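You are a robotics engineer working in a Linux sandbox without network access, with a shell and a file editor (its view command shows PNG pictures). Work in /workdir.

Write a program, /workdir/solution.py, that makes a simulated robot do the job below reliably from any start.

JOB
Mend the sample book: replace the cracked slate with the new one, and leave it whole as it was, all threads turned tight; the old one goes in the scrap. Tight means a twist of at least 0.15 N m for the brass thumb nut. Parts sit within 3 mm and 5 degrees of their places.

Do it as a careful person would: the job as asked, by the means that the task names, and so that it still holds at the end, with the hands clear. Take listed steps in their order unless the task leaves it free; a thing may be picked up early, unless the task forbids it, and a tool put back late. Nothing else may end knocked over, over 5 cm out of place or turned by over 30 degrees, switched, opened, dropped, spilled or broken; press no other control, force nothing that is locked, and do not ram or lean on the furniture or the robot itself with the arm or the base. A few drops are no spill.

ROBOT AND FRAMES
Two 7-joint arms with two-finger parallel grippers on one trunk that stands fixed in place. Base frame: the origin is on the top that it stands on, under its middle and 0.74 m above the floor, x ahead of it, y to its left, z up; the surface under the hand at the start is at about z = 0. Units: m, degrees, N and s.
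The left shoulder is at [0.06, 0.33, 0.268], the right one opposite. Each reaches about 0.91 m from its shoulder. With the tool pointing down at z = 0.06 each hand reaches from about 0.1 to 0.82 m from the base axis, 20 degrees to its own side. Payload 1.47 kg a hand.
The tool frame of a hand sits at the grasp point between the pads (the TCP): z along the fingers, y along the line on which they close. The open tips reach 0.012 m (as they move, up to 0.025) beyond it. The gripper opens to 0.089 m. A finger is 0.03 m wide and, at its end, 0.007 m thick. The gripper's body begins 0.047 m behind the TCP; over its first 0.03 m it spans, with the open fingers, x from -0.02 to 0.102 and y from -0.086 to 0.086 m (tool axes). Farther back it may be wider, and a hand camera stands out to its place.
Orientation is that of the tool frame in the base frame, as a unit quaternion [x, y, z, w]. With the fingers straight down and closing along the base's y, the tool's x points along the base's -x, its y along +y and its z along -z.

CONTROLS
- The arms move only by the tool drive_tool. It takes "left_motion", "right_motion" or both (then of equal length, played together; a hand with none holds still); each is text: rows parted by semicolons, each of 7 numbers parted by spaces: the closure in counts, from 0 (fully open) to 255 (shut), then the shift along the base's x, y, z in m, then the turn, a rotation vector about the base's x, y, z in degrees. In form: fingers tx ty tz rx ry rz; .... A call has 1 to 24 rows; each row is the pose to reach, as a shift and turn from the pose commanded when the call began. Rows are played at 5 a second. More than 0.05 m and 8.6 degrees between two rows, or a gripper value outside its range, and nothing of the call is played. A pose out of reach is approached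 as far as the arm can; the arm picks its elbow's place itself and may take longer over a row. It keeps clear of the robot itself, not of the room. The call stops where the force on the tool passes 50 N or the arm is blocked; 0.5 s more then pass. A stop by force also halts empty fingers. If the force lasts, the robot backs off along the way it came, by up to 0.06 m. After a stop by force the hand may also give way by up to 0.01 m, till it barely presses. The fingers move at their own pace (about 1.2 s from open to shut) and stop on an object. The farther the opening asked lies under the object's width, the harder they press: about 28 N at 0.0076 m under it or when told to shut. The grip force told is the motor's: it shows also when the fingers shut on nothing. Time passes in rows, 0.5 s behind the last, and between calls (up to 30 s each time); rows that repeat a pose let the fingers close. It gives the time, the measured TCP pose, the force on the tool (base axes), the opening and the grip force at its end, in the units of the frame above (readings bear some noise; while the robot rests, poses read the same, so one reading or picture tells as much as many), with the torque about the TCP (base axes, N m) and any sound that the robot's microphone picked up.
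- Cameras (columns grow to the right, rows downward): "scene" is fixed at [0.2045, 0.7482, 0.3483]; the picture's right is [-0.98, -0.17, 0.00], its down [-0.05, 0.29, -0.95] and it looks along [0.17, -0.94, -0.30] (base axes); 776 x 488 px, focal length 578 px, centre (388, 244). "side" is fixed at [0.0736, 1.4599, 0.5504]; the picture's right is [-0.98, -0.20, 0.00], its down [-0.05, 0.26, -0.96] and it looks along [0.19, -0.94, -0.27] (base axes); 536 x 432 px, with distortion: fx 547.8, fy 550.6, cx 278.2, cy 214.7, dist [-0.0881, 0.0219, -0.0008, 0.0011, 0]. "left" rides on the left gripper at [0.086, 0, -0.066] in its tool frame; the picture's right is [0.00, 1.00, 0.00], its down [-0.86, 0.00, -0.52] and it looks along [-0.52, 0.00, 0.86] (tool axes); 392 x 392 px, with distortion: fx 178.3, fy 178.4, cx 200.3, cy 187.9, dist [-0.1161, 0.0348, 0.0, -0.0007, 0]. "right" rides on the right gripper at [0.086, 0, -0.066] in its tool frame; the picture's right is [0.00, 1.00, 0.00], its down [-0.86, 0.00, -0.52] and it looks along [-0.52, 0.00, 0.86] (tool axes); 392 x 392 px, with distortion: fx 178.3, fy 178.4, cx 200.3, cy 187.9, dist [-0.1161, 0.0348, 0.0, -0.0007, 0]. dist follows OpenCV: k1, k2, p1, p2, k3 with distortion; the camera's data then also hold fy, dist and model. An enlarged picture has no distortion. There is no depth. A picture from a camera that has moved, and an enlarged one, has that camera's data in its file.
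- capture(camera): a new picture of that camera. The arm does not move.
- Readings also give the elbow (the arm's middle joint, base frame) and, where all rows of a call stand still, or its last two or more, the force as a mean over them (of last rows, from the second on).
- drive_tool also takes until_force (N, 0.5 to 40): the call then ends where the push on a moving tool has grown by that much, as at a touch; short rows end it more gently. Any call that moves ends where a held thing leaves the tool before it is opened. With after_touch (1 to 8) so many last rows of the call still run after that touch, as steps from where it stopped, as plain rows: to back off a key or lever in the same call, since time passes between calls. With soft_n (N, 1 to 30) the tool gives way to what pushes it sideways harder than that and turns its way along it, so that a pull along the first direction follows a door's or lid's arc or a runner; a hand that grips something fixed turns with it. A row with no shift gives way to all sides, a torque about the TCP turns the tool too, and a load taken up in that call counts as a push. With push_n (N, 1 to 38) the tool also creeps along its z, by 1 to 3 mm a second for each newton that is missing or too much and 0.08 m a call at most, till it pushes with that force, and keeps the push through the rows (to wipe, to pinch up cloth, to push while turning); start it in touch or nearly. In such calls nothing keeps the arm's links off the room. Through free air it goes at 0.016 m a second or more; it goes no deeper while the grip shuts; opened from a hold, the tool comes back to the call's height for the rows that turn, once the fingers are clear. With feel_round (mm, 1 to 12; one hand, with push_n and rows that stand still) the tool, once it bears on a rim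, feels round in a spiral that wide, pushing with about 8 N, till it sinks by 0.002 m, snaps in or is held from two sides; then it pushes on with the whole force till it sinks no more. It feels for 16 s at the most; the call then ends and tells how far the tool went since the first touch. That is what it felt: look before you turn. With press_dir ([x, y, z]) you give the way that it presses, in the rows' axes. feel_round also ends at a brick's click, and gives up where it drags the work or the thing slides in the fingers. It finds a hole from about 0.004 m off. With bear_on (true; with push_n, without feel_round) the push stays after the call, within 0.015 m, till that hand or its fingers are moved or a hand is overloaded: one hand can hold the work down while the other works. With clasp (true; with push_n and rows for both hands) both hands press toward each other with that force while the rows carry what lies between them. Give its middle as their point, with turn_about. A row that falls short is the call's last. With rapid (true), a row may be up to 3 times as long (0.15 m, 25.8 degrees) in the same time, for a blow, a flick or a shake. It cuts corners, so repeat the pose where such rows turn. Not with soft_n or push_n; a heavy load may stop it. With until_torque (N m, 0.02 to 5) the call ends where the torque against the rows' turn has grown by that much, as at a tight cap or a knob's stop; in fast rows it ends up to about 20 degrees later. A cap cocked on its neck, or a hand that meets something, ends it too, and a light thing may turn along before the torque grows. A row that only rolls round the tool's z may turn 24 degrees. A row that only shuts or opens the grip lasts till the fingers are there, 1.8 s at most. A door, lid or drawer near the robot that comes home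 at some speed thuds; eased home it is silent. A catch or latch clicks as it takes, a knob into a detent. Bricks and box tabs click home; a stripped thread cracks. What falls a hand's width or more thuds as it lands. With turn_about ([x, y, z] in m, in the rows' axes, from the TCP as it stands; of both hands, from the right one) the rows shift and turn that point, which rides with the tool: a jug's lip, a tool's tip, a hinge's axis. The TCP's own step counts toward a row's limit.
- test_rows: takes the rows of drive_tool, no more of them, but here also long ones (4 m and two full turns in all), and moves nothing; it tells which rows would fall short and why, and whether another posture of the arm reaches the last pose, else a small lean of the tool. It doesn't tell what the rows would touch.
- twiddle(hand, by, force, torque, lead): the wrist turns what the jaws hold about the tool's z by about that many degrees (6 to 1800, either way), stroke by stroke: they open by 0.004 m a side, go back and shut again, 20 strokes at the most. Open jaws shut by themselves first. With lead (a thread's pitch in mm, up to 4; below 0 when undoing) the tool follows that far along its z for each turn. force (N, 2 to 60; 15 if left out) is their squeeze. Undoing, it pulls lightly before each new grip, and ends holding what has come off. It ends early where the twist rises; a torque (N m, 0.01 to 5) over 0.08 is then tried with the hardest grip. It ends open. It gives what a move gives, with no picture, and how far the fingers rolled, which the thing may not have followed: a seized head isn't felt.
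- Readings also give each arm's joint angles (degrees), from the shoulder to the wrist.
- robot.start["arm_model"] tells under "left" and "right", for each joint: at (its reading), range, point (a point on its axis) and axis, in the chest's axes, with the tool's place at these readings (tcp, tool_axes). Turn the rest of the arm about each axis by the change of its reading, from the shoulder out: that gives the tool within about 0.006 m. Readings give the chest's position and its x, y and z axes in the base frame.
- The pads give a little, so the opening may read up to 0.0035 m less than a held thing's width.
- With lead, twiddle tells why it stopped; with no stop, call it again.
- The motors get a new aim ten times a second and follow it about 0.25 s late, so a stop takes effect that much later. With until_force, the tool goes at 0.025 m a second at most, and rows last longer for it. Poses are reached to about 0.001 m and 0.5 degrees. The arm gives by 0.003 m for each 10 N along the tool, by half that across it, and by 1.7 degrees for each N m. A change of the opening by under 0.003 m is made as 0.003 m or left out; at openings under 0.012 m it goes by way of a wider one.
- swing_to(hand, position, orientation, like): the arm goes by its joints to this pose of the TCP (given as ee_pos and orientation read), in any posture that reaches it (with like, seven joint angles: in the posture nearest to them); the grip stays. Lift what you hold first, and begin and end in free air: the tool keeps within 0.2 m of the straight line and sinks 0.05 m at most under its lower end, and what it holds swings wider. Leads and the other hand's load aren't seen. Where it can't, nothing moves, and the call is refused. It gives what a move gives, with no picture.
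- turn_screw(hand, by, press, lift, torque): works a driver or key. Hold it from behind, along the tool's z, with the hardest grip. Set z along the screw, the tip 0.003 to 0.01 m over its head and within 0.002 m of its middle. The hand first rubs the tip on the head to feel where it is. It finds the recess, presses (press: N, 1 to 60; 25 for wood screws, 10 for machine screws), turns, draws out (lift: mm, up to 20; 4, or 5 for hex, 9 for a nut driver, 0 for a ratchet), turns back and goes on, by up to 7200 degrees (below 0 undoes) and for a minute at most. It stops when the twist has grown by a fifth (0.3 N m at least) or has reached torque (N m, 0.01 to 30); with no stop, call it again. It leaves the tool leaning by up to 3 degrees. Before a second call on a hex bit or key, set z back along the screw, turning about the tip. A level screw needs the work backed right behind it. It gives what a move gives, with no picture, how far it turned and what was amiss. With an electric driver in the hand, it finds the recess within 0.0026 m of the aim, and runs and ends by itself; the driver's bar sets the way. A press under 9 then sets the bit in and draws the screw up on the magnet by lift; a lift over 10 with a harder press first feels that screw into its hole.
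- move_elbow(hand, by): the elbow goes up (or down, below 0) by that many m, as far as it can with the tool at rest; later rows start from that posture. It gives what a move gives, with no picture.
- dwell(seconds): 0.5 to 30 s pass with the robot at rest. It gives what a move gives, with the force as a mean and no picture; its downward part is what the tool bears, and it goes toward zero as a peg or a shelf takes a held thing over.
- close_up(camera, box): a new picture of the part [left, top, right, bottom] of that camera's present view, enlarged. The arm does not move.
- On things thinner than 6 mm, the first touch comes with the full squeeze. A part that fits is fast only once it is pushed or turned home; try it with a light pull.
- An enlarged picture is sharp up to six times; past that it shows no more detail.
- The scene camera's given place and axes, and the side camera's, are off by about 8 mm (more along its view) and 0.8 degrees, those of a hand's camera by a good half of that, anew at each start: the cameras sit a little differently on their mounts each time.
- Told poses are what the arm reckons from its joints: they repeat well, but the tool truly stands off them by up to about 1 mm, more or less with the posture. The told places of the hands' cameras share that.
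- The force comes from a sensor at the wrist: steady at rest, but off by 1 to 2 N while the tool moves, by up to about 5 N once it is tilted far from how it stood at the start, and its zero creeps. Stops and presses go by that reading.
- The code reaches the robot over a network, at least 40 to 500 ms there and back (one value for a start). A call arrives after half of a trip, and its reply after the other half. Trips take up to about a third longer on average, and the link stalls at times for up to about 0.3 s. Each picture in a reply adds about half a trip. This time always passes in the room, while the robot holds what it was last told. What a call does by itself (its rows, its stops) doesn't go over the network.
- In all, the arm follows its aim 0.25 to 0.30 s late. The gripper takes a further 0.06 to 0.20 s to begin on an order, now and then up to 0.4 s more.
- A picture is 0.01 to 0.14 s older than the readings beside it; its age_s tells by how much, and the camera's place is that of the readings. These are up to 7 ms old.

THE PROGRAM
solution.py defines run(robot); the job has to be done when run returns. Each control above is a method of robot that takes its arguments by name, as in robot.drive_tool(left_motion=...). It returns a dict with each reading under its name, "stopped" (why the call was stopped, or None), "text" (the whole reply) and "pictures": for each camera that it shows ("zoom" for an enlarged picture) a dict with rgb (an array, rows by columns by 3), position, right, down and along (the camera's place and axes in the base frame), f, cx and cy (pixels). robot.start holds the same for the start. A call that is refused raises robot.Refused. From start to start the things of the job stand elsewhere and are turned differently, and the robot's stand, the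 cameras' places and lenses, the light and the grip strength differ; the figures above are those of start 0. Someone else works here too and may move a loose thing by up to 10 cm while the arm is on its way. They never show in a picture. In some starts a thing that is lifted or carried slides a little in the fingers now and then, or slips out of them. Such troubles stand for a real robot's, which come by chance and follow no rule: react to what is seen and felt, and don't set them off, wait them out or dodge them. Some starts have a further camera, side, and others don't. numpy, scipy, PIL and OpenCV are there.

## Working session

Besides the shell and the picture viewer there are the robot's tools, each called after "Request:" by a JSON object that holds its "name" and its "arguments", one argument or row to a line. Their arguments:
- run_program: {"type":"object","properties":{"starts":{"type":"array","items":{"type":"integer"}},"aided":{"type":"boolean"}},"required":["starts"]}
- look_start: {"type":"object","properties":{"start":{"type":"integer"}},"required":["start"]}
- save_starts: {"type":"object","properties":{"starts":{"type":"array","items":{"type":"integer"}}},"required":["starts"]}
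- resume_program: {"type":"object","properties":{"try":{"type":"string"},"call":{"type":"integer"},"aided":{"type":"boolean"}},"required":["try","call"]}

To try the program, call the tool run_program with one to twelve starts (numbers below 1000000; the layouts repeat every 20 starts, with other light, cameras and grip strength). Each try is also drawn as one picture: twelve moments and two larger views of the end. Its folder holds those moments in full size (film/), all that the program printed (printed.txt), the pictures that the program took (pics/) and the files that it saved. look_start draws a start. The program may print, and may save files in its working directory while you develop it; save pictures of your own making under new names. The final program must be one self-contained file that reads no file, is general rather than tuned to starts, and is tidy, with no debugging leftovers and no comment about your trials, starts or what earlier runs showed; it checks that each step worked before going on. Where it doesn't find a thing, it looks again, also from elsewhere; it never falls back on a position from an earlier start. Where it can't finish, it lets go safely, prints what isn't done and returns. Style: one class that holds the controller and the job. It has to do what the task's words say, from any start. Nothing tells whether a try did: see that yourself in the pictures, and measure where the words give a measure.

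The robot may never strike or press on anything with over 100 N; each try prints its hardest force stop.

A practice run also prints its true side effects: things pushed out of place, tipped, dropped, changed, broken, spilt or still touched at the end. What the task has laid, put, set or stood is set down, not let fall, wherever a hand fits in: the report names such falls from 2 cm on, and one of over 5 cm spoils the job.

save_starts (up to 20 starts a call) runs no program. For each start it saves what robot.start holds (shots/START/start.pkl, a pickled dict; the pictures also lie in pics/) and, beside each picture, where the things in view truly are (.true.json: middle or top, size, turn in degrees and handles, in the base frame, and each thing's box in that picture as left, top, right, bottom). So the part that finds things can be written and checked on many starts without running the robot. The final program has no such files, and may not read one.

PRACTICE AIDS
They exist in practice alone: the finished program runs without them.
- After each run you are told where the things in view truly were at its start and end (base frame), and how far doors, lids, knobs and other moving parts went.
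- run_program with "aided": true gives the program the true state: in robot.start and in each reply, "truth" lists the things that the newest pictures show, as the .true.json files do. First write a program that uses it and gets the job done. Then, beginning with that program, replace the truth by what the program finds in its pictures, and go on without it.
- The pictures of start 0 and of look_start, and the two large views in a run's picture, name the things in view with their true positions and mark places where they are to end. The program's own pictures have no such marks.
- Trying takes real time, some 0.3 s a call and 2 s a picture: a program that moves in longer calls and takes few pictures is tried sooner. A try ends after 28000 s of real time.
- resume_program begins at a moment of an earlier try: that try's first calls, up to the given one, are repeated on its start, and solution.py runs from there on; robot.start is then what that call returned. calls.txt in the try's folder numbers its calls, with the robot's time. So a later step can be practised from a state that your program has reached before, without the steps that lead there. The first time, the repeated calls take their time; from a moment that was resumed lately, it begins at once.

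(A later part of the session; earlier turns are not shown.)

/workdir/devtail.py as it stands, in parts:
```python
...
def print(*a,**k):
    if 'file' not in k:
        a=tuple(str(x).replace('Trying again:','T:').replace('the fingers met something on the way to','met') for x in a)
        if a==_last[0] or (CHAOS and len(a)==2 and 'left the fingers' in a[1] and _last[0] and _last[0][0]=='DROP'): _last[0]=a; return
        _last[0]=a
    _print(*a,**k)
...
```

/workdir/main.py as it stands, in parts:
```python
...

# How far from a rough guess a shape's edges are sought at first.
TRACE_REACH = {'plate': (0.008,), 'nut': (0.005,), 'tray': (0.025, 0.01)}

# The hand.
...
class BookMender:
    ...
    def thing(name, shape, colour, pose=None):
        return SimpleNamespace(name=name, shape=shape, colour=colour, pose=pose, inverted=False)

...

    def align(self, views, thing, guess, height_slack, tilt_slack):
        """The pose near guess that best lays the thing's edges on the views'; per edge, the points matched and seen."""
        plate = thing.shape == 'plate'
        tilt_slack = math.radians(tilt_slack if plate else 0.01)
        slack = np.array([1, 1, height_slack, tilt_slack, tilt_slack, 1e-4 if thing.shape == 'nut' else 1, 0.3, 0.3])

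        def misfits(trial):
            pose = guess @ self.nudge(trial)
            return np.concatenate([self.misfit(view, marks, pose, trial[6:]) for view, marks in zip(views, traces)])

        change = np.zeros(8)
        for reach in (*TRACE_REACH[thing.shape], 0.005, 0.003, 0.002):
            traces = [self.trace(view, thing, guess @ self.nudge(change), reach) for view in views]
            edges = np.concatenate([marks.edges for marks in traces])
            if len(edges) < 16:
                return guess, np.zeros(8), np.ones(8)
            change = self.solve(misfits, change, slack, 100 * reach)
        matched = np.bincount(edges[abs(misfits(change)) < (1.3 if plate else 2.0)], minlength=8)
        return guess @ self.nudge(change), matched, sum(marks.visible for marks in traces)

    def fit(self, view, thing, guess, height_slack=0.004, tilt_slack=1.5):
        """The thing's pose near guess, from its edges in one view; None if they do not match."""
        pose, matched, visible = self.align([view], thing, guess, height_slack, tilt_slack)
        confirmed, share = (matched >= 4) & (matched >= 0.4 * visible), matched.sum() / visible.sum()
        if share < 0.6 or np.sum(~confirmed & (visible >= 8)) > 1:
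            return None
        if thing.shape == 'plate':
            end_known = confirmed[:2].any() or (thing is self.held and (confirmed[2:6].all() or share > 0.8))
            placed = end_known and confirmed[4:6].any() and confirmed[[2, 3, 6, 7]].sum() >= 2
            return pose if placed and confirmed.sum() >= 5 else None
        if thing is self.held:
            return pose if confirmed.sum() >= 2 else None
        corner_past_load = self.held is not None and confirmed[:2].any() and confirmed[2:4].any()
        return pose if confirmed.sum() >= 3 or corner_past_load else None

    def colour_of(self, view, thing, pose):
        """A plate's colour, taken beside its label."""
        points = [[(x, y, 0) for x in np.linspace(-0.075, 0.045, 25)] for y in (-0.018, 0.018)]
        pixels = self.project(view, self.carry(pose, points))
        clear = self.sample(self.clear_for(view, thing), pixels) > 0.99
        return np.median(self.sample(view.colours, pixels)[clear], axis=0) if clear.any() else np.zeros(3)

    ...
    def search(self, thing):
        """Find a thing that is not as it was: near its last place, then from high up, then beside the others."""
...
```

```bash
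cd /workdir; cat > e.py <<'EOF'
s=open('main.py').read()
def sub(a,b):
    global s
    assert s.count(a)==1,(s.count(a),a)
    s=s.replace(a,b)
sub('''# How far from a rough guess a shape's edges are sought at first.
TRACE_REACH = {'plate': (0.008,), 'nut': (0.005,), 'tray': (0.025, 0.01)}
''','''# How far from a guess edges are sought, pass by pass, and which of these series are tried for each shape.
NEAR, MIDDLING, FAR = (0.005, 0.005, 0.003, 0.002), (0.008, 0.005, 0.003, 0.002), (0.025, 0.01, 0.005, 0.003, 0.002)
TRACE_SERIES = {'plate': [MIDDLING], 'nut': [NEAR], 'tray': [MIDDLING, FAR]}
''')
sub("def align(self, views, thing, guess, height_slack, tilt_slack):","def align(self, views, thing, guess, height_slack, tilt_slack, reaches=MIDDLING):")
sub("for reach in (*TRACE_REACH[thing.shape], 0.005, 0.003, 0.002):","for reach in reaches:")
a=s.index("    def fit(self, view, thing"); b=s.index("    def colour_of(")
s=s[:a]+'''    def convincing(self, thing, matched, visible):
        """Whether enough of the thing's visible edges are matched to fix its pose."""
        confirmed, share = (matched >= 4) & (matched >= 0.4 * visible), matched.sum() / visible.sum()
        if share < 0.6 or np.sum(~confirmed & (visible >= 8)) > 1:
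            return False
        if thing.shape == 'plate':
            end_known = confirmed[:2].any() or (thing is self.held and (confirmed[2:6].all() or share > 0.8))
            return end_known and confirmed[4:6].any() and confirmed[[2, 3, 6, 7]].sum() >= 2 and confirmed.sum() >= 5
        if thing is self.held:
            return confirmed.sum() >= 2
        corner_past_load = self.held is not None and confirmed[:2].any() and confirmed[2:4].any()
        return confirmed.sum() >= 3 or corner_past_load

    def fit(self, view, thing, guess, height_slack=0.004, tilt_slack=1.5):
        """The thing's pose near guess, from its edges in one view; None if they do not match."""
        for reaches in TRACE_SERIES[thing.shape]:
            pose, matched, visible = self.align([view], thing, guess, height_slack, tilt_slack, reaches)
            if self.convincing(thing, matched, visible):
                return pose
        return None

'''+s[b:]
open('main.py','w').write(s)
EOF
python3 e.py; grep -n "self.align(" main.py; grep -n "self.fit(" main.py; awk 'length>120' main.py; time python3 t3.py
```

```text
614:            pose, matched, visible = self.align([view], thing, guess, height_slack, tilt_slack, reaches)
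705:        pose, matched, visible = max((self.align(views, plate, rough @ self.frame((0, 0, 0), way), 0.005, 15.0)
640:            pose = self.fit(view, thing, start)
1002:                pose = self.fit(view, thing, self.level(pose, thing.pose[2, 3]), height_slack=0.0005, tilt_slack=0.2)
1017:            pose = self.fit(view, self.held, start, height_slack=0.003 if self.held.shape == 'plate' else 0.001)
start3029 176 locate_past_load ([245.6, 208.3, 25.6], 105.5, 0.0) ([221.8, 201.8, 25.4], 105.63, 0.0)
start3029 178 locate_past_load ([248.7, 209.4, 25.3], 105.36, 0.0) ([221.2, 201.8, 25.3], 105.73, 0.0)
start3029 186 locate_past_load ([249.7, 210.1, 25.4], 105.52, 0.0) ([221.7, 202.3, 25.4], 105.69, 0.0)
start3029 194 locate_past_load ([250.1, 210.9, 25.4], 105.42, 0.0) ([222.1, 203.1, 25.3], 105.81, 0.0)
start3049 7 survey ([221.9, 193.6, 19.2], 105.41, 0.0) ([219.1, 208.4, 27.3], 105.35, 0.0)
start3049 176 locate_past_load None ([222.4, 203.0, 26.0], 105.93, 0.0)
kind: views, old none, new none, wrong guesses, old bad, new bad
{'survey': [59, 0, 0, 0, 0, 0], 'locate_past_load': [64, 2, 1, 252, 30, 0], 'examine': [59, 0, 0, 0, 0, 0], 'confirm': [62, 0, 0, 0, 0, 0]}
real	2m34.280s
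user	2m32.986s
sys	0m0.326s
```

```bash
cd /workdir; ls -d runs/*1009*; for d in runs/*1009*; do echo $d; head -20 $d/printed.txt; ls $d/pics | head -30; done; sed -n 378,480p main.py
```

```text
runs/038_start1009
runs/038_start1009
Trying again: the cover is nowhere to be seen
Trying again: the cover is nowhere to be seen
Stopped: a step failed 2 times
Not done: the book is not opened; the cracked slate is not in the scrap; the new slate is not in the book; the book is not closed; the nut is not tight
000_left.json
000_left.png
000_right.json
000_right.png
000_scene.json
000_scene.png
000_side.json
000_side.png
005_right.json
005_right.png
008_right.json
008_right.png
011_right.json
011_right.png
014_right.json
014_right.png
017_right.json
017_right.png
020_right.json
020_right.png
023_right.json
023_right.png
026_right.json
026_right.png
029_right.json
029_right.png
032_right.json
032_right.png
035_right.json
035_right.png
        pixels = np.clip(pixels, -9, 9999).astype(np.float32)
        return cv2.remap(image, pixels[..., 0], pixels[..., 1], cv2.INTER_LINEAR)

    def look(self, pose=None, shape=None, margin=0.02):
        """A picture from the hand's camera; with a pose and a shape, enlarged round that thing."""
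        if pose is None:
            return self.read_picture(self.call('capture', camera='right')['pictures']['right'])
        wide = SimpleNamespace(lens=self.lens, told=self.tool() @ self.bracket)
        length, width, _ = SIZE[shape]
        pixels = self.project(wide, self.carry(pose, self.corners(length + 2 * margin, width + 2 * margin)))
        limit = np.array(self.lens['rgb'].shape[1::-1])
        pixels = np.clip(pixels, 0, limit)
        side = np.clip(np.ptp(pixels, axis=0).max(), limit.min() / 6, limit.min())
        corner = np.clip((pixels.min(0) + pixels.max(0) - side) / 2, 0, limit - side)
        box = [int(edge) for edge in (*corner, *(corner + side))]
        return self.read_picture(self.call('close_up', camera='right', box=box)['pictures']['zoom'])

    def read_picture(self, picture):
        """A view: the picture, its colours against the table's, and the pixels that the hand leaves free."""
        rgb = np.asarray(picture['rgb'], np.float32)
        view = SimpleNamespace(lens=picture, told=self.told_pose(picture), rgb=rgb)
        red, green, blue = cv2.split(np.log(cv2.GaussianBlur(rgb, (0, 0), 0.7) + 4))
        colours = np.dstack([red - green, blue - green, green])
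        view.clear = self.uncovered(view, self.finger_hulls())
        if self.table_colour is None:
            pixels = self.project(view, self.map_points()[30:100, 70:210])
            seen = self.sample(colours, pixels)[self.sample(view.clear, pixels) > 0.99]
            self.table_colour = np.median(seen, axis=0)
        table = self.table_colour
        bare = (np.linalg.norm(colours[..., :2] - table[:2], axis=2) < 0.06) & (colours[..., 2] > table[2] - 0.8)
        light = np.median(colours[bare, 2]) if bare.mean() > 0.05 else table[2]
        view.colours = colours - np.float32([*table[:2], light])
        return view

    @staticmethod
    def finger_reach(opening):
        """How far the tips stand beyond the TCP."""
        return 0.025 - 3.6 * (opening - 0.03) ** 2

    def finger_hulls(self):
        """Convex bodies that hold the fingers and the gripper's front, in the base frame."""
        inner, tip = self.width() / 2, self.finger_reach(self.width()) + 0.001
        hulls = [[(x, y, z) for x in (-0.04, 0.036) for y in (-0.07, 0.07) for z in (-0.047, -0.05)]]
        for side in (-1, 1):
            pad = [(inner, tip), (inner + 0.008, tip), (inner, tip - 0.045), (inner + 0.016, tip - 0.045)]
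            link = [(inner, tip - 0.045), (inner + 0.022, tip - 0.045), (inner * 0.6, -0.05), (inner + 0.03, -0.05)]
            hulls += [[(x, side * y, z) for x in (-0.015, 0.015) for y, z in part] for part in (pad, link)]
        return [self.carry(self.tool(), hull) for hull in hulls]

    def uncovered(self, view, hulls):
        mask = np.ones(view.rgb.shape[:2], np.float32)
        for hull in hulls:
            pixels = np.clip(self.project(view, hull), -3000, 3000).astype(np.int32)
            cv2.fillConvexPoly(mask, cv2.convexHull(pixels), 0.0)
        return mask

    def clear_for(self, view, thing):
        """The pixels in which neither the hand nor what it holds hides the thing."""
        if self.held is None or self.held is thing:
            return view.clear
        length, width, depth = SIZE[self.held.shape]
        box = np.vstack([self.corners(length + 0.008, width + 0.004, z) for z in (0.001, -depth)])
        return view.clear * self.uncovered(view, [self.carry(self.tool() @ self.in_hand, box)])

    @staticmethod
    def likeness(colours, colour, spread):
        """From 0 to 1, how nearly the pixels are of this colour, in light or in shade."""
        hue = np.linalg.norm(colours[..., :2] - colour[:2], axis=-1) / spread
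        shade = (colours[..., 2] - colour[2]) / (0.3 + 2 * spread)
        return (1 / (1 + hue ** 4 + shade ** 4)).astype(np.float32)

    def bare_table(self, view):
        return self.likeness(view.colours, np.array([0.0, 0.0, -0.15]), 0.1)

    def paper(self, view):
        return self.likeness(view.colours, PAPER, 0.09) * (view.colours[..., 2] > -0.3)

    def coloured_like(self, view, thing):
        if thing.colour is None:
            return 1 - np.maximum(self.paper(view), self.bare_table(view))
        if thing is self.nut:
            red, blue, light = cv2.split(view.colours)
            return np.clip(5 * (0.25 * np.maximum(light, 0) - blue - 0.5 * red) - 0.9, 0, 1)
        return self.likeness(view.colours, thing.colour, 0.06 + 0.25 * np.linalg.norm(thing.colour[:2]))

    # ------------------------------------------------------------------ finding things in a picture

    def stencils(self, shape, yaw, cell):
        """Weights, on a grid of this cell, for a thing's own colour and for the paper of its label."""
        length, width, _ = SIZE[shape]
        half = math.ceil((math.hypot(length, width) / 2 + 0.014) / cell)
        x, y = np.mgrid[-half:half + 1, -half:half + 1] * cell
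        cos, sin = math.cos(math.radians(yaw)), math.sin(math.radians(yaw))
        x, y = cos * x + sin * y, cos * y - sin * x
        outside = np.hypot(x, y) - length / 2 if shape == 'nut' else np.maximum(abs(x) - length / 2, abs(y) - width / 2)
        label = (abs(x - LABEL_CENTRE[0]) < LABEL_SIZE[0] / 2) & (abs(y) < LABEL_SIZE[1] / 2) & (shape == 'plate')
        body, ring = (outside < 0) & ~label, (outside > 0.002) & (outside < 0.012)
        own = body / body.sum() - ring / ring.sum()
        if shape != 'plate':
            return [np.float32(own)]
        return [np.float32(0.6 * own), np.float32(0.4 * (label / label.sum() - body / body.sum()))]

    def candidates(self, view, thing, centre, span, height, count=1):
```

```bash
cd /workdir; cp main.py main_v12.py; python3 - <<'EOF'
import cv2,numpy as np,glob
fs=sorted(glob.glob('runs/038_start1009/pics/*_right.png'))
print(len(fs)); 
ims=[cv2.imread(f) for f in fs[:8]]
for f,i in zip(fs,ims): print(f[-14:],np.median(i.reshape(-1,3),0),(i.min(2)>=250).mean())
cv2.imwrite('v/a.jpg',np.vstack([np.hstack(ims[:4]),np.hstack(ims[4:8])]))
EOF
cat runs/038_start1009/calls.txt | head -20; ls runs/038_start1009
```

```text
13
/000_right.png [252. 255. 255.] 0.5350049458558934
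/005_right.png [248. 254. 255.] 0.48619715743440234
/008_right.png [241. 254. 254.] 0.4293002915451895
/011_right.png [208. 252. 254.] 0.2273466784673053
/014_right.png [253. 255. 255.] 0.6176072469804248
/017_right.png [226. 254. 255.] 0.31612479175343605
/020_right.png [223. 254. 254.] 0.28908527696793
/023_right.png [246. 254. 255.] 0.47258954602249065
1 2.7 s drive_tool
2 6.5 s swing_to
3 11.0 s swing_to
4 11.3 s capture
5 17.9 s drive_tool
6 18.2 s capture
7 26.4 s drive_tool
8 26.8 s capture
9 33.1 s drive_tool
10 33.4 s capture
11 40.8 s drive_tool
12 41.1 s capture
13 49.7 s drive_tool
14 50.0 s capture
15 56.6 s drive_tool
16 57.0 s capture
17 63.5 s drive_tool
18 63.9 s capture
19 72.0 s drive_tool
20 72.3 s capture
calls.txt
film
film.png
pics
printed.txt
solution.py
```

View /workdir/v/a.jpg

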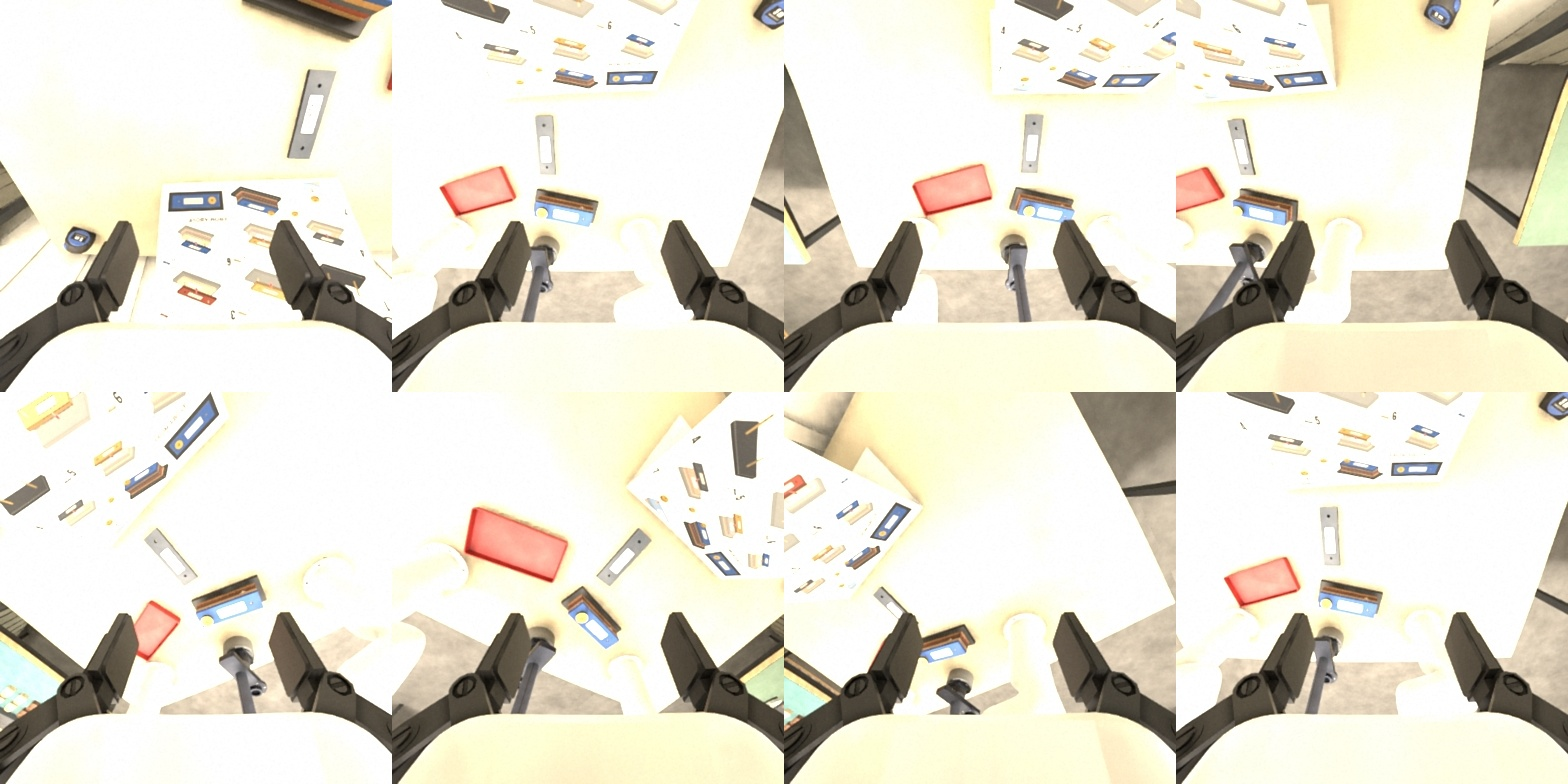

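```bash
cd /workdir; ls shots | tr '\n' ' '; python3 - <<'EOF'
import cv2,numpy as np,glob,re,os
seen={}
for d in sorted(glob.glob('runs/*_start*'))+sorted(glob.glob('shots/*')):
    s=int(re.search(r'(\d+)$',d).group(1))
    f=d+'/pics/000_right.png'
    if not os.path.exists(f) or s in seen: continue
    r=[]
    for c in('right','left','scene'):
        g=d+f'/pics/000_{c}.png'
        i=cv2.imread(g)
        if i is None: r.append(None); continue
        p=i[20:200,60:330].reshape(-1,3)
        r.append((np.median(p,0)[::-1].astype(int).tolist(),round(float((p.max(1)>=253).mean()),2)))
    seen[s]=r
print(len(seen))
o=sorted(seen,key=lambda s:-seen[s][0][0][1])
for s in o[:14]+o[-4:]: print(s,seen[s])
print(np.percentile([seen[s][0][0][1] for s in o],[5,25,50,75,90,95]))
EOF
```

```text
0 1 10 1009 11 12 13 14 15 16 17 18 19 2 2000 2001 2002 2003 2004 2005 2006 2007 2008 2009 2010 2011 2012 2013 2014 2015 2016 2017 2018 2020 2021 2022 2023 2024 2025 2026 2027 2028 2029 2030 2031 2032 2033 2034 2035 2036 2037 2038 2039 2040 2041 2042 2043 2044 2045 2046 2047 2048 2049 2050 2051 2052 2053 2054 2055 2056 2057 2058 2059 2060 2061 2062 2063 2064 2065 2066 2067 2068 2069 2070 2071 2072 2073 2074 2075 2076 2077 2078 2079 3 4 5 6 7 8 9 201
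1009 [([255, 255, 251], 0.92), ([148, 134, 102], 0.0), ([148, 136, 116], 0.0)]
2013 [([218, 205, 169], 0.01), ([145, 132, 103], 0.0), ([173, 164, 147], 0.02)]
3013 [([183, 174, 140], 0.0), ([142, 130, 103], 0.0), ([154, 150, 122], 0.0)]
27 [([188, 173, 133], 0.0), ([165, 145, 106], 0.0), ([165, 150, 119], 0.05)]
3041 [([182, 170, 143], 0.0), ([166, 162, 143], 0.0), ([166, 160, 153], 0.0)]
48 [([182, 166, 128], 0.0), ([154, 135, 103], 0.0), ([135, 124, 110], 0.0)]
2050 [([174, 160, 125], 0.0), ([146, 138, 111], 0.0), ([170, 167, 159], 0.0)]
2021 [([180, 159, 122], 0.0), ([166, 144, 107], 0.0), ([142, 133, 106], 0.0)]
2079 [([167, 159, 132], 0.0), ([183, 167, 135], 0.01), ([150, 150, 143], 0.0)]
3026 [([177, 157, 117], 0.0), ([131, 111, 80], 0.0), ([132, 123, 102], 0.0)]
2040 [([182, 157, 118], 0.0), ([146, 128, 98], 0.0), ([149, 137, 116], 0.0)]
6 [([150, 151, 126], 0.0), ([146, 125, 99], 0.0), ([135, 133, 123], 0.02)]
28 [([156, 151, 123], 0.0), ([145, 130, 103], 0.0), ([156, 152, 141], 0.01)]
44 [([166, 150, 121], 0.0), ([128, 110, 85], 0.0), ([130, 127, 116], 0.0)]
2022 [([114, 101, 77], 0.0), ([117, 103, 79], 0.0), ([131, 123, 107], 0.0)]
2052 [([105, 101, 85], 0.0), ([135, 125, 103], 0.0), ([109, 110, 102], 0.0)]
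7308 [([93, 95, 81], 0.0), ([109, 111, 93], 0.0), ([122, 130, 125], 0.01)]
3007 [([103, 89, 70], 0.0), ([149, 130, 103], 0.01), ([141, 133, 118], 0.15)]
[108. 120. 128. 138. 147. 157.]
```

```bash
cd /workdir; cp main.py solution.py; python3 -m pyflakes solution.py 2>&1 | head; python3 -c "import ast;ast.parse(open('solution.py').read())"; awk 'length>120' solution.py; md5sum solution.py
```

```text
python3.13: No module named pyflakes
84cd9bfe84a396887c82ba6b44642916  solution.py
```

Request:
{"name": "run_program", "arguments": {
  "starts": [9009,9129,9200,9302,9405,9507,9611,9712,9814,9916,10006,10115]
}}

```text
start 9009: the program ran to its end; ended at 688 s after 401 calls; force stops 0; side effects: none; picture: runs/064_start9009/film.png
truly, at the start (base frame, m): sample book back middle [0.171, -0.083, 0.039], turned -103.0 degrees; cork sample middle [0.171, -0.083, 0.021], turned -103.0 degrees; brick sample middle [0.171, -0.083, 0.031], turned -103.0 degrees; new slate middle [0.361, -0.035, 0.005], turned 179.0 degrees; oak sample middle [0.171, -0.083, 0.051], turned -103.0 degrees; sample book cover middle [0.171, -0.083, 0.061], turned -103.0 degrees; brass thumb nut middle [0.184, -0.024, 0.073], turned -103.0 degrees; cracked slate middle [0.171, -0.083, 0.041], turned -103.0 degrees; scrap top [0.222, 0.202, 0.004], turned -75.0 degrees; sample book leaflet middle [0.599, -0.127, 0.133], turned -88.0 degrees; scrap tray middle [0.222, 0.202, 0.013], turned -75.0 degrees
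truly, at the end (base frame, m): sample book back middle [0.17, -0.084, 0.039], turned -103.0 degrees; cork sample middle [0.17, -0.084, 0.021], turned -103.0 degrees; brick sample middle [0.17, -0.084, 0.031], turned -103.0 degrees; new slate middle [0.171, -0.084, 0.041], turned -103.0 degrees; oak sample middle [0.17, -0.084, 0.051], turned -104.0 degrees; sample book cover middle [0.171, -0.084, 0.061], turned -104.0 degrees; brass thumb nut middle [0.184, -0.026, 0.073], turned 28.0 degrees; cracked slate middle [0.222, 0.203, 0.009], turned -75.0 degrees; scrap top [0.222, 0.202, 0.004], turned -75.0 degrees; scrap tray middle [0.222, 0.202, 0.013], turned -75.0 degrees; sample book leaflet middle [0.599, -0.127, 0.133], turned -88.0 degrees
The book is mended.

start 9129: the program ran to its end; ended at 712 s after 390 calls; force stops 0; side effects: none; picture: runs/064_start9129/film.png
truly, at the start (base frame, m): sample book back middle [0.171, -0.083, 0.039], turned -103.0 degrees; cork sample middle [0.171, -0.083, 0.021], turned -103.0 degrees; brick sample middle [0.171, -0.083, 0.031], turned -103.0 degrees; new slate middle [0.361, -0.035, 0.005], turned 179.0 degrees; oak sample middle [0.171, -0.083, 0.051], turned -103.0 degrees; sample book cover middle [0.171, -0.083, 0.061], turned -103.0 degrees; brass thumb nut middle [0.184, -0.024, 0.073], turned -103.0 degrees; cracked slate middle [0.171, -0.083, 0.041], turned -103.0 degrees; scrap top [0.222, 0.202, 0.004], turned -75.0 degrees; sample book leaflet middle [0.599, -0.127, 0.133], turned -88.0 degrees; scrap tray middle [0.222, 0.202, 0.013], turned -75.0 degrees
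truly, at the end (base frame, m): sample book back middle [0.17, -0.084, 0.039], turned -103.0 degrees; cork sample middle [0.17, -0.084, 0.021], turned -103.0 degrees; brick sample middle [0.17, -0.084, 0.031], turned -103.0 degrees; new slate middle [0.17, -0.084, 0.041], turned -103.0 degrees; oak sample middle [0.17, -0.083, 0.051], turned -103.0 degrees; sample book cover middle [0.17, -0.084, 0.061], turned -103.0 degrees; brass thumb nut middle [0.184, -0.025, 0.073], turned 49.0 degrees; cracked slate middle [0.222, 0.201, 0.009], turned -74.0 degrees; scrap top [0.222, 0.202, 0.004], turned -75.0 degrees; scrap tray middle [0.222, 0.202, 0.013], turned -75.0 degrees; sample book leaflet middle [0.599, -0.127, 0.133], turned -88.0 degrees
The book is mended.

start 9200: the program ran to its end; ended at 1104 s after 635 calls; force stops 0; side effects: none; picture: runs/064_start9200/film.png
truly, at the start (base frame, m): sample book back middle [0.387, -0.143, 0.039], turned -132.0 degrees; cork sample middle [0.387, -0.143, 0.021], turned -132.0 degrees; brick sample middle [0.387, -0.143, 0.031], turned -132.0 degrees; new slate middle [0.276, -0.373, 0.005], turned 157.0 degrees; oak sample middle [0.387, -0.143, 0.051], turned -132.0 degrees; sample book cover middle [0.387, -0.143, 0.061], turned -132.0 degrees; brass thumb nut middle [0.427, -0.099, 0.073], turned -132.0 degrees; cracked slate middle [0.387, -0.143, 0.041], turned -132.0 degrees; scrap top [0.359, 0.162, 0.004], turned -107.0 degrees; scrap tray middle [0.359, 0.162, 0.013], turned -107.0 degrees; sample book leaflet middle [0.656, -0.11, 0.133], turned -104.0 degrees
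truly, at the end (base frame, m): sample book back middle [0.387, -0.144, 0.039], turned -132.0 degrees; cork sample middle [0.386, -0.144, 0.021], turned -132.0 degrees; brick sample middle [0.386, -0.144, 0.031], turned -133.0 degrees; new slate middle [0.386, -0.144, 0.041], turned -132.0 degrees; oak sample middle [0.386, -0.144, 0.051], turned -132.0 degrees; sample book cover middle [0.386, -0.144, 0.061], turned -133.0 degrees; brass thumb nut middle [0.427, -0.1, 0.073], turned -103.0 degrees; cracked slate middle [0.359, 0.161, 0.009], turned -107.0 degrees; scrap top [0.359, 0.162, 0.004], turned -107.0 degrees; sample book leaflet middle [0.656, -0.11, 0.133], turned -104.0 degrees; scrap tray middle [0.359, 0.162, 0.013], turned -107.0 degrees
Trying again: the fingers met something on the way to the new slate
Trying again: the thumb nut left the fingers
Trying again: the thumb nut left the fingers
Trying again: the thumb nut left the fingers
The book is mended.

start 9302: the program ran to its end; ended at 630 s after 375 calls; force stops 0; side effects: none; picture: runs/064_start9302/film.png
truly, at the start (base frame, m): sample book back middle [0.255, -0.207, 0.039], turned -160.0 degrees; cork sample middle [0.255, -0.207, 0.021], turned -160.0 degrees; brick sample middle [0.255, -0.207, 0.031], turned -160.0 degrees; new slate middle [0.282, -0.39, 0.005], turned 108.0 degrees; oak sample middle [0.255, -0.207, 0.051], turned -160.0 degrees; sample book cover middle [0.255, -0.207, 0.061], turned -160.0 degrees; brass thumb nut middle [0.312, -0.187, 0.073], turned -160.0 degrees; cracked slate middle [0.255, -0.207, 0.041], turned -160.0 degrees; scrap top [0.236, 0.165, 0.004], turned -74.0 degrees; sample book leaflet middle [0.563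, -0.026, 0.133], turned -103.0 degrees; tape measure middle [0.63, -0.7, 0.033], turned -115.0 degrees; scrap tray middle [0.236, 0.165, 0.013], turned -74.0 degrees
truly, at the end (base frame, m): sample book back middle [0.254, -0.207, 0.039], turned -160.0 degrees; cork sample middle [0.254, -0.207, 0.021], turned -160.0 degrees; brick sample middle [0.254, -0.207, 0.031], turned -160.0 degrees; new slate middle [0.254, -0.207, 0.041], turned -159.0 degrees; oak sample middle [0.254, -0.207, 0.051], turned -159.0 degrees; sample book cover middle [0.254, -0.207, 0.061], turned -160.0 degrees; brass thumb nut middle [0.31, -0.186, 0.073], turned -82.0 degrees; cracked slate middle [0.235, 0.165, 0.009], turned -73.0 degrees; scrap top [0.236, 0.165, 0.004], turned -74.0 degrees; sample book leaflet middle [0.563, -0.026, 0.133], turned -103.0 degrees; scrap tray middle [0.236, 0.165, 0.013], turned -74.0 degrees
Trying again: the cover left the fingers
The book is mended.

start 9405: the program ran to its end; ended at 714 s after 397 calls; force stops 0; side effects: none; picture: runs/064_start9405/film.png
truly, at the start (base frame, m): sample book back middle [0.272, -0.234, 0.039], turned -139.0 degrees; cork sample middle [0.272, -0.234, 0.021], turned -139.0 degrees; brick sample middle [0.272, -0.234, 0.031], turned -139.0 degrees; new slate middle [0.209, -0.483, 0.005], turned 45.0 degrees; oak sample middle [0.272, -0.234, 0.051], turned -139.0 degrees; sample book cover middle [0.272, -0.234, 0.061], turned -139.0 degrees; brass thumb nut middle [0.317, -0.194, 0.073], turned -139.0 degrees; cracked slate middle [0.272, -0.234, 0.041], turned -139.0 degrees; scrap top [0.177, 0.068, 0.004], turned -99.0 degrees; sample book leaflet middle [0.553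, -0.317, 0.133], turned -96.0 degrees; scrap tray middle [0.177, 0.068, 0.013], turned -99.0 degrees
truly, at the end (base frame, m): sample book back middle [0.274, -0.233, 0.039], turned -139.0 degrees; cork sample middle [0.274, -0.233, 0.021], turned -139.0 degrees; brick sample middle [0.274, -0.233, 0.031], turned -139.0 degrees; new slate middle [0.274, -0.233, 0.041], turned -139.0 degrees; oak sample middle [0.274, -0.233, 0.051], turned -139.0 degrees; sample book cover middle [0.273, -0.234, 0.061], turned -139.0 degrees; brass thumb nut middle [0.319, -0.194, 0.073], turned -28.0 degrees; cracked slate middle [0.177, 0.068, 0.009], turned -100.0 degrees; scrap top [0.177, 0.068, 0.004], turned -99.0 degrees; sample book leaflet middle [0.553, -0.317, 0.133], turned -96.0 degrees; scrap tray middle [0.177, 0.068, 0.013], turned -99.0 degrees
The book is mended.

start 9507: the program ran to its end; ended at 851 s after 411 calls; force stops 0; side effects: none; picture: runs/064_start9507/film.png
truly, at the start (base frame, m): sample book back middle [0.211, -0.052, 0.039], turned -86.0 degrees; cork sample middle [0.211, -0.052, 0.021], turned -86.0 degrees; brick sample middle [0.211, -0.052, 0.031], turned -86.0 degrees; new slate middle [0.258, -0.379, 0.005], turned -177.0 degrees; oak sample middle [0.211, -0.052, 0.051], turned -86.0 degrees; sample book cover middle [0.211, -0.052, 0.061], turned -86.0 degrees; brass thumb nut middle [0.207, 0.008, 0.073], turned -86.0 degrees; cracked slate middle [0.211, -0.052, 0.041], turned -86.0 degrees; scrap top [0.422, 0.078, 0.004], turned -122.0 degrees; scrap tray middle [0.422, 0.078, 0.013], turned -122.0 degrees; sample book leaflet middle [0.652, -0.19, 0.133], turned -92.0 degrees
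truly, at the end (base frame, m): sample book back middle [0.211, -0.051, 0.039], turned -86.0 degrees; cork sample middle [0.211, -0.051, 0.021], turned -86.0 degrees; brick sample middle [0.211, -0.051, 0.031], turned -86.0 degrees; new slate middle [0.21, -0.051, 0.041], turned -86.0 degrees; oak sample middle [0.21, -0.051, 0.051], turned -86.0 degrees; sample book cover middle [0.21, -0.051, 0.061], turned -86.0 degrees; brass thumb nut middle [0.206, 0.008, 0.073], turned 49.0 degrees; cracked slate middle [0.422, 0.078, 0.009], turned -122.0 degrees; scrap top [0.422, 0.078, 0.004], turned -122.0 degrees; scrap tray middle [0.422, 0.078, 0.013], turned -122.0 degrees
Trying again: the scrap tray was not where it had been
Trying again: the fingers met something on the way to the cover
The book is mended.

start 9611: the program ran to its end; ended at 720 s after 397 calls; force stops 0; side effects: none; picture: runs/064_start9611/film.png
truly, at the start (base frame, m): sample book back middle [0.267, -0.083, 0.039], turned -49.0 degrees; cork sample middle [0.267, -0.083, 0.021], turned -49.0 degrees; brick sample middle [0.267, -0.083, 0.031], turned -49.0 degrees; new slate middle [0.359, -0.281, 0.005], turned -163.0 degrees; oak sample middle [0.267, -0.083, 0.051], turned -49.0 degrees; sample book cover middle [0.267, -0.083, 0.061], turned -49.0 degrees; brass thumb nut middle [0.227, -0.038, 0.073], turned -49.0 degrees; cracked slate middle [0.267, -0.083, 0.041], turned -49.0 degrees; scrap top [0.441, 0.083, 0.004], turned -89.0 degrees; scrap tray middle [0.441, 0.083, 0.013], turned -89.0 degrees; sample book leaflet middle [0.621, 0.015, 0.133], turned -89.0 degrees
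truly, at the end (base frame, m): sample book back middle [0.269, -0.082, 0.039], turned -50.0 degrees; cork sample middle [0.269, -0.082, 0.021], turned -50.0 degrees; brick sample middle [0.269, -0.082, 0.031], turned -50.0 degrees; new slate middle [0.269, -0.082, 0.041], turned -50.0 degrees; oak sample middle [0.269, -0.082, 0.051], turned -50.0 degrees; sample book cover middle [0.269, -0.082, 0.061], turned -50.0 degrees; brass thumb nut middle [0.23, -0.036, 0.073], turned 101.0 degrees; cracked slate middle [0.443, 0.085, 0.009], turned -89.0 degrees; scrap top [0.441, 0.083, 0.004], turned -89.0 degrees; scrap tray middle [0.441, 0.083, 0.013], turned -89.0 degrees; sample book leaflet middle [0.621, 0.015, 0.133], turned -89.0 degrees
The book is mended.

start 9712: the program ran to its end; ended at 704 s after 390 calls; force stops 0; side effects: none; picture: runs/064_start9712/film.png
truly, at the start (base frame, m): sample book back middle [0.3, -0.147, 0.039], turned -51.0 degrees; cork sample middle [0.3, -0.147, 0.021], turned -51.0 degrees; brick sample middle [0.3, -0.147, 0.031], turned -51.0 degrees; new slate middle [0.423, -0.333, 0.005], turned -163.0 degrees; oak sample middle [0.3, -0.147, 0.051], turned -51.0 degrees; sample book cover middle [0.3, -0.147, 0.061], turned -51.0 degrees; brass thumb nut middle [0.263, -0.1, 0.073], turned -51.0 degrees; cracked slate middle [0.3, -0.147, 0.041], turned -51.0 degrees; scrap top [0.252, 0.202, 0.004], turned -111.0 degrees; sample book leaflet middle [0.58, 0.035, 0.133], turned -95.0 degrees; scrap tray middle [0.252, 0.202, 0.013], turned -111.0 degrees; tape measure middle [0.68, -0.6, 0.033], turned -115.0 degrees
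truly, at the end (base frame, m): sample book back middle [0.299, -0.146, 0.039], turned -51.0 degrees; cork sample middle [0.299, -0.146, 0.021], turned -51.0 degrees; brick sample middle [0.3, -0.146, 0.031], turned -51.0 degrees; new slate middle [0.3, -0.146, 0.041], turned -51.0 degrees; oak sample middle [0.3, -0.146, 0.051], turned -51.0 degrees; sample book cover middle [0.3, -0.145, 0.061], turned -51.0 degrees; brass thumb nut middle [0.262, -0.099, 0.073], turned 90.0 degrees; cracked slate middle [0.251, 0.203, 0.009], turned 70.0 degrees; scrap top [0.252, 0.202, 0.004], turned -111.0 degrees; sample book leaflet middle [0.58, 0.035, 0.133], turned -95.0 degrees; scrap tray middle [0.252, 0.202, 0.013], turned -111.0 degrees
Trying again: the cracked slate left the fingers
Trying again: the fingers missed the new slate
The book is mended.

start 9814: the program ran to its end; ended at 688 s after 397 calls; force stops 0; side effects: none; picture: runs/064_start9814/film.png
truly, at the start (base frame, m): sample book back middle [0.236, -0.135, 0.039], turned -150.0 degrees; cork sample middle [0.236, -0.135, 0.021], turned -150.0 degrees; brick sample middle [0.236, -0.135, 0.031], turned -150.0 degrees; new slate middle [0.211, -0.318, 0.005], turned -43.0 degrees; oak sample middle [0.236, -0.135, 0.051], turned -150.0 degrees; sample book cover middle [0.236, -0.135, 0.061], turned -150.0 degrees; brass thumb nut middle [0.288, -0.106, 0.073], turned -150.0 degrees; cracked slate middle [0.236, -0.135, 0.041], turned -150.0 degrees; scrap top [0.307, 0.133, 0.004], turned -106.0 degrees; sample book leaflet middle [0.58, 0.014, 0.133], turned -104.0 degrees; scrap tray middle [0.307, 0.133, 0.013], turned -106.0 degrees; tape measure middle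 [0.68, -0.65, 0.033], turned -115.0 degrees
truly, at the end (base frame, m): sample book back middle [0.235, -0.135, 0.039], turned -150.0 degrees; cork sample middle [0.236, -0.135, 0.021], turned -150.0 degrees; brick sample middle [0.236, -0.135, 0.031], turned -150.0 degrees; new slate middle [0.236, -0.135, 0.041], turned -150.0 degrees; oak sample middle [0.235, -0.135, 0.051], turned -150.0 degrees; sample book cover middle [0.236, -0.136, 0.061], turned -150.0 degrees; brass thumb nut middle [0.287, -0.105, 0.073], turned 11.0 degrees; cracked slate middle [0.309, 0.134, 0.009], turned -107.0 degrees; scrap top [0.307, 0.133, 0.004], turned -106.0 degrees; scrap tray middle [0.307, 0.133, 0.013], turned -106.0 degrees; sample book leaflet middle [0.58, 0.014, 0.133], turned -104.0 degrees
The book is mended.

start 9916: the program ran to its end; ended at 738 s after 409 calls; force stops 0; side effects: none; picture: runs/064_start9916/film.png
truly, at the start (base frame, m): sample book back middle [0.248, -0.123, 0.039], turned -85.0 degrees; cork sample middle [0.248, -0.123, 0.021], turned -85.0 degrees; brick sample middle [0.248, -0.123, 0.031], turned -85.0 degrees; new slate middle [0.265, -0.317, 0.005], turned -176.0 degrees; oak sample middle [0.248, -0.123, 0.051], turned -85.0 degrees; sample book cover middle [0.248, -0.123, 0.061], turned -85.0 degrees; brass thumb nut middle [0.243, -0.063, 0.073], turned -85.0 degrees; cracked slate middle [0.248, -0.123, 0.041], turned -85.0 degrees; scrap top [0.317, 0.132, 0.004], turned -98.0 degrees; scrap tray middle [0.317, 0.132, 0.013], turned -98.0 degrees; sample book leaflet middle [0.646, -0.208, 0.133], turned -85.0 degrees
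truly, at the end (base frame, m): sample book back middle [0.248, -0.125, 0.039], turned -85.0 degrees; cork sample middle [0.248, -0.125, 0.021], turned -85.0 degrees; brick sample middle [0.248, -0.125, 0.031], turned -85.0 degrees; new slate middle [0.247, -0.125, 0.041], turned -85.0 degrees; oak sample middle [0.248, -0.125, 0.051], turned -85.0 degrees; sample book cover middle [0.248, -0.126, 0.061], turned -85.0 degrees; brass thumb nut middle [0.243, -0.066, 0.073], turned 59.0 degrees; cracked slate middle [0.318, 0.134, 0.009], turned -99.0 degrees; scrap top [0.317, 0.133, 0.004], turned -98.0 degrees; scrap tray middle [0.317, 0.133, 0.013], turned -98.0 degrees; sample book leaflet middle [0.646, -0.208, 0.133], turned -85.0 degrees
Trying again: the cracked slate left the fingers
Trying again: the cover left the fingers
The book is mended.

start 10006: the program ran to its end; ended at 737 s after 397 calls; force stops 0; side effects: none; picture: runs/064_start10006/film.png
truly, at the start (base frame, m): sample book back middle [0.317, -0.246, 0.039], turned -38.0 degrees; cork sample middle [0.317, -0.246, 0.021], turned -38.0 degrees; brick sample middle [0.317, -0.246, 0.031], turned -38.0 degrees; new slate middle [0.259, -0.479, 0.005], turned -140.0 degrees; oak sample middle [0.317, -0.246, 0.051], turned -38.0 degrees; sample book cover middle [0.317, -0.246, 0.061], turned -38.0 degrees; brass thumb nut middle [0.27, -0.208, 0.073], turned -38.0 degrees; cracked slate middle [0.317, -0.246, 0.041], turned -38.0 degrees; scrap top [0.326, 0.018, 0.004], turned -74.0 degrees; sample book leaflet middle [0.604, -0.375, 0.133], turned -94.0 degrees; scrap tray middle [0.326, 0.018, 0.013], turned -74.0 degrees
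truly, at the end (base frame, m): sample book back middle [0.316, -0.246, 0.039], turned -38.0 degrees; cork sample middle [0.316, -0.246, 0.021], turned -38.0 degrees; brick sample middle [0.316, -0.246, 0.031], turned -38.0 degrees; new slate middle [0.316, -0.246, 0.041], turned -38.0 degrees; oak sample middle [0.316, -0.246, 0.051], turned -38.0 degrees; sample book cover middle [0.316, -0.246, 0.061], turned -38.0 degrees; brass thumb nut middle [0.269, -0.209, 0.073], turned 123.0 degrees; cracked slate middle [0.325, 0.017, 0.009], turned -74.0 degrees; scrap top [0.326, 0.018, 0.004], turned -74.0 degrees; scrap tray middle [0.326, 0.018, 0.013], turned -74.0 degrees; sample book leaflet middle [0.604, -0.375, 0.133], turned -94.0 degrees
Trying again: the fingers missed the thumb nut
The book is mended.

start 10115: the program ran to its end; ended at 692 s after 408 calls; force stops 0; side effects: none; picture: runs/064_start10115/film.png
truly, at the start (base frame, m): sample book back middle [0.244, -0.09, 0.039], turned -81.0 degrees; cork sample middle [0.244, -0.09, 0.021], turned -81.0 degrees; brick sample middle [0.244, -0.09, 0.031], turned -81.0 degrees; new slate middle [0.41, -0.192, 0.005], turned 154.0 degrees; oak sample middle [0.244, -0.09, 0.051], turned -81.0 degrees; sample book cover middle [0.244, -0.09, 0.061], turned -81.0 degrees; brass thumb nut middle [0.235, -0.03, 0.073], turned -81.0 degrees; cracked slate middle [0.244, -0.09, 0.041], turned -81.0 degrees; scrap top [0.42, 0.108, 0.004], turned -106.0 degrees; scrap tray middle [0.42, 0.108, 0.013], turned -106.0 degrees; sample book leaflet middle [0.669, -0.11, 0.133], turned -100.0 degrees
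truly, at the end (base frame, m): sample book back middle [0.243, -0.091, 0.039], turned -80.0 degrees; cork sample middle [0.243, -0.091, 0.021], turned -80.0 degrees; brick sample middle [0.243, -0.091, 0.031], turned -80.0 degrees; new slate middle [0.243, -0.091, 0.041], turned -80.0 degrees; oak sample middle [0.243, -0.091, 0.051], turned -80.0 degrees; sample book cover middle [0.243, -0.091, 0.061], turned -80.0 degrees; brass thumb nut middle [0.233, -0.032, 0.073], turned 23.0 degrees; cracked slate middle [0.422, 0.108, 0.009], turned -106.0 degrees; scrap top [0.42, 0.108, 0.004], turned -106.0 degrees; scrap tray middle [0.42, 0.108, 0.013], turned -106.0 degrees; sample book leaflet middle [0.669, -0.11, 0.133], turned -100.0 degrees
Trying again: the new slate has shifted in the fingers
The book is mended.
```

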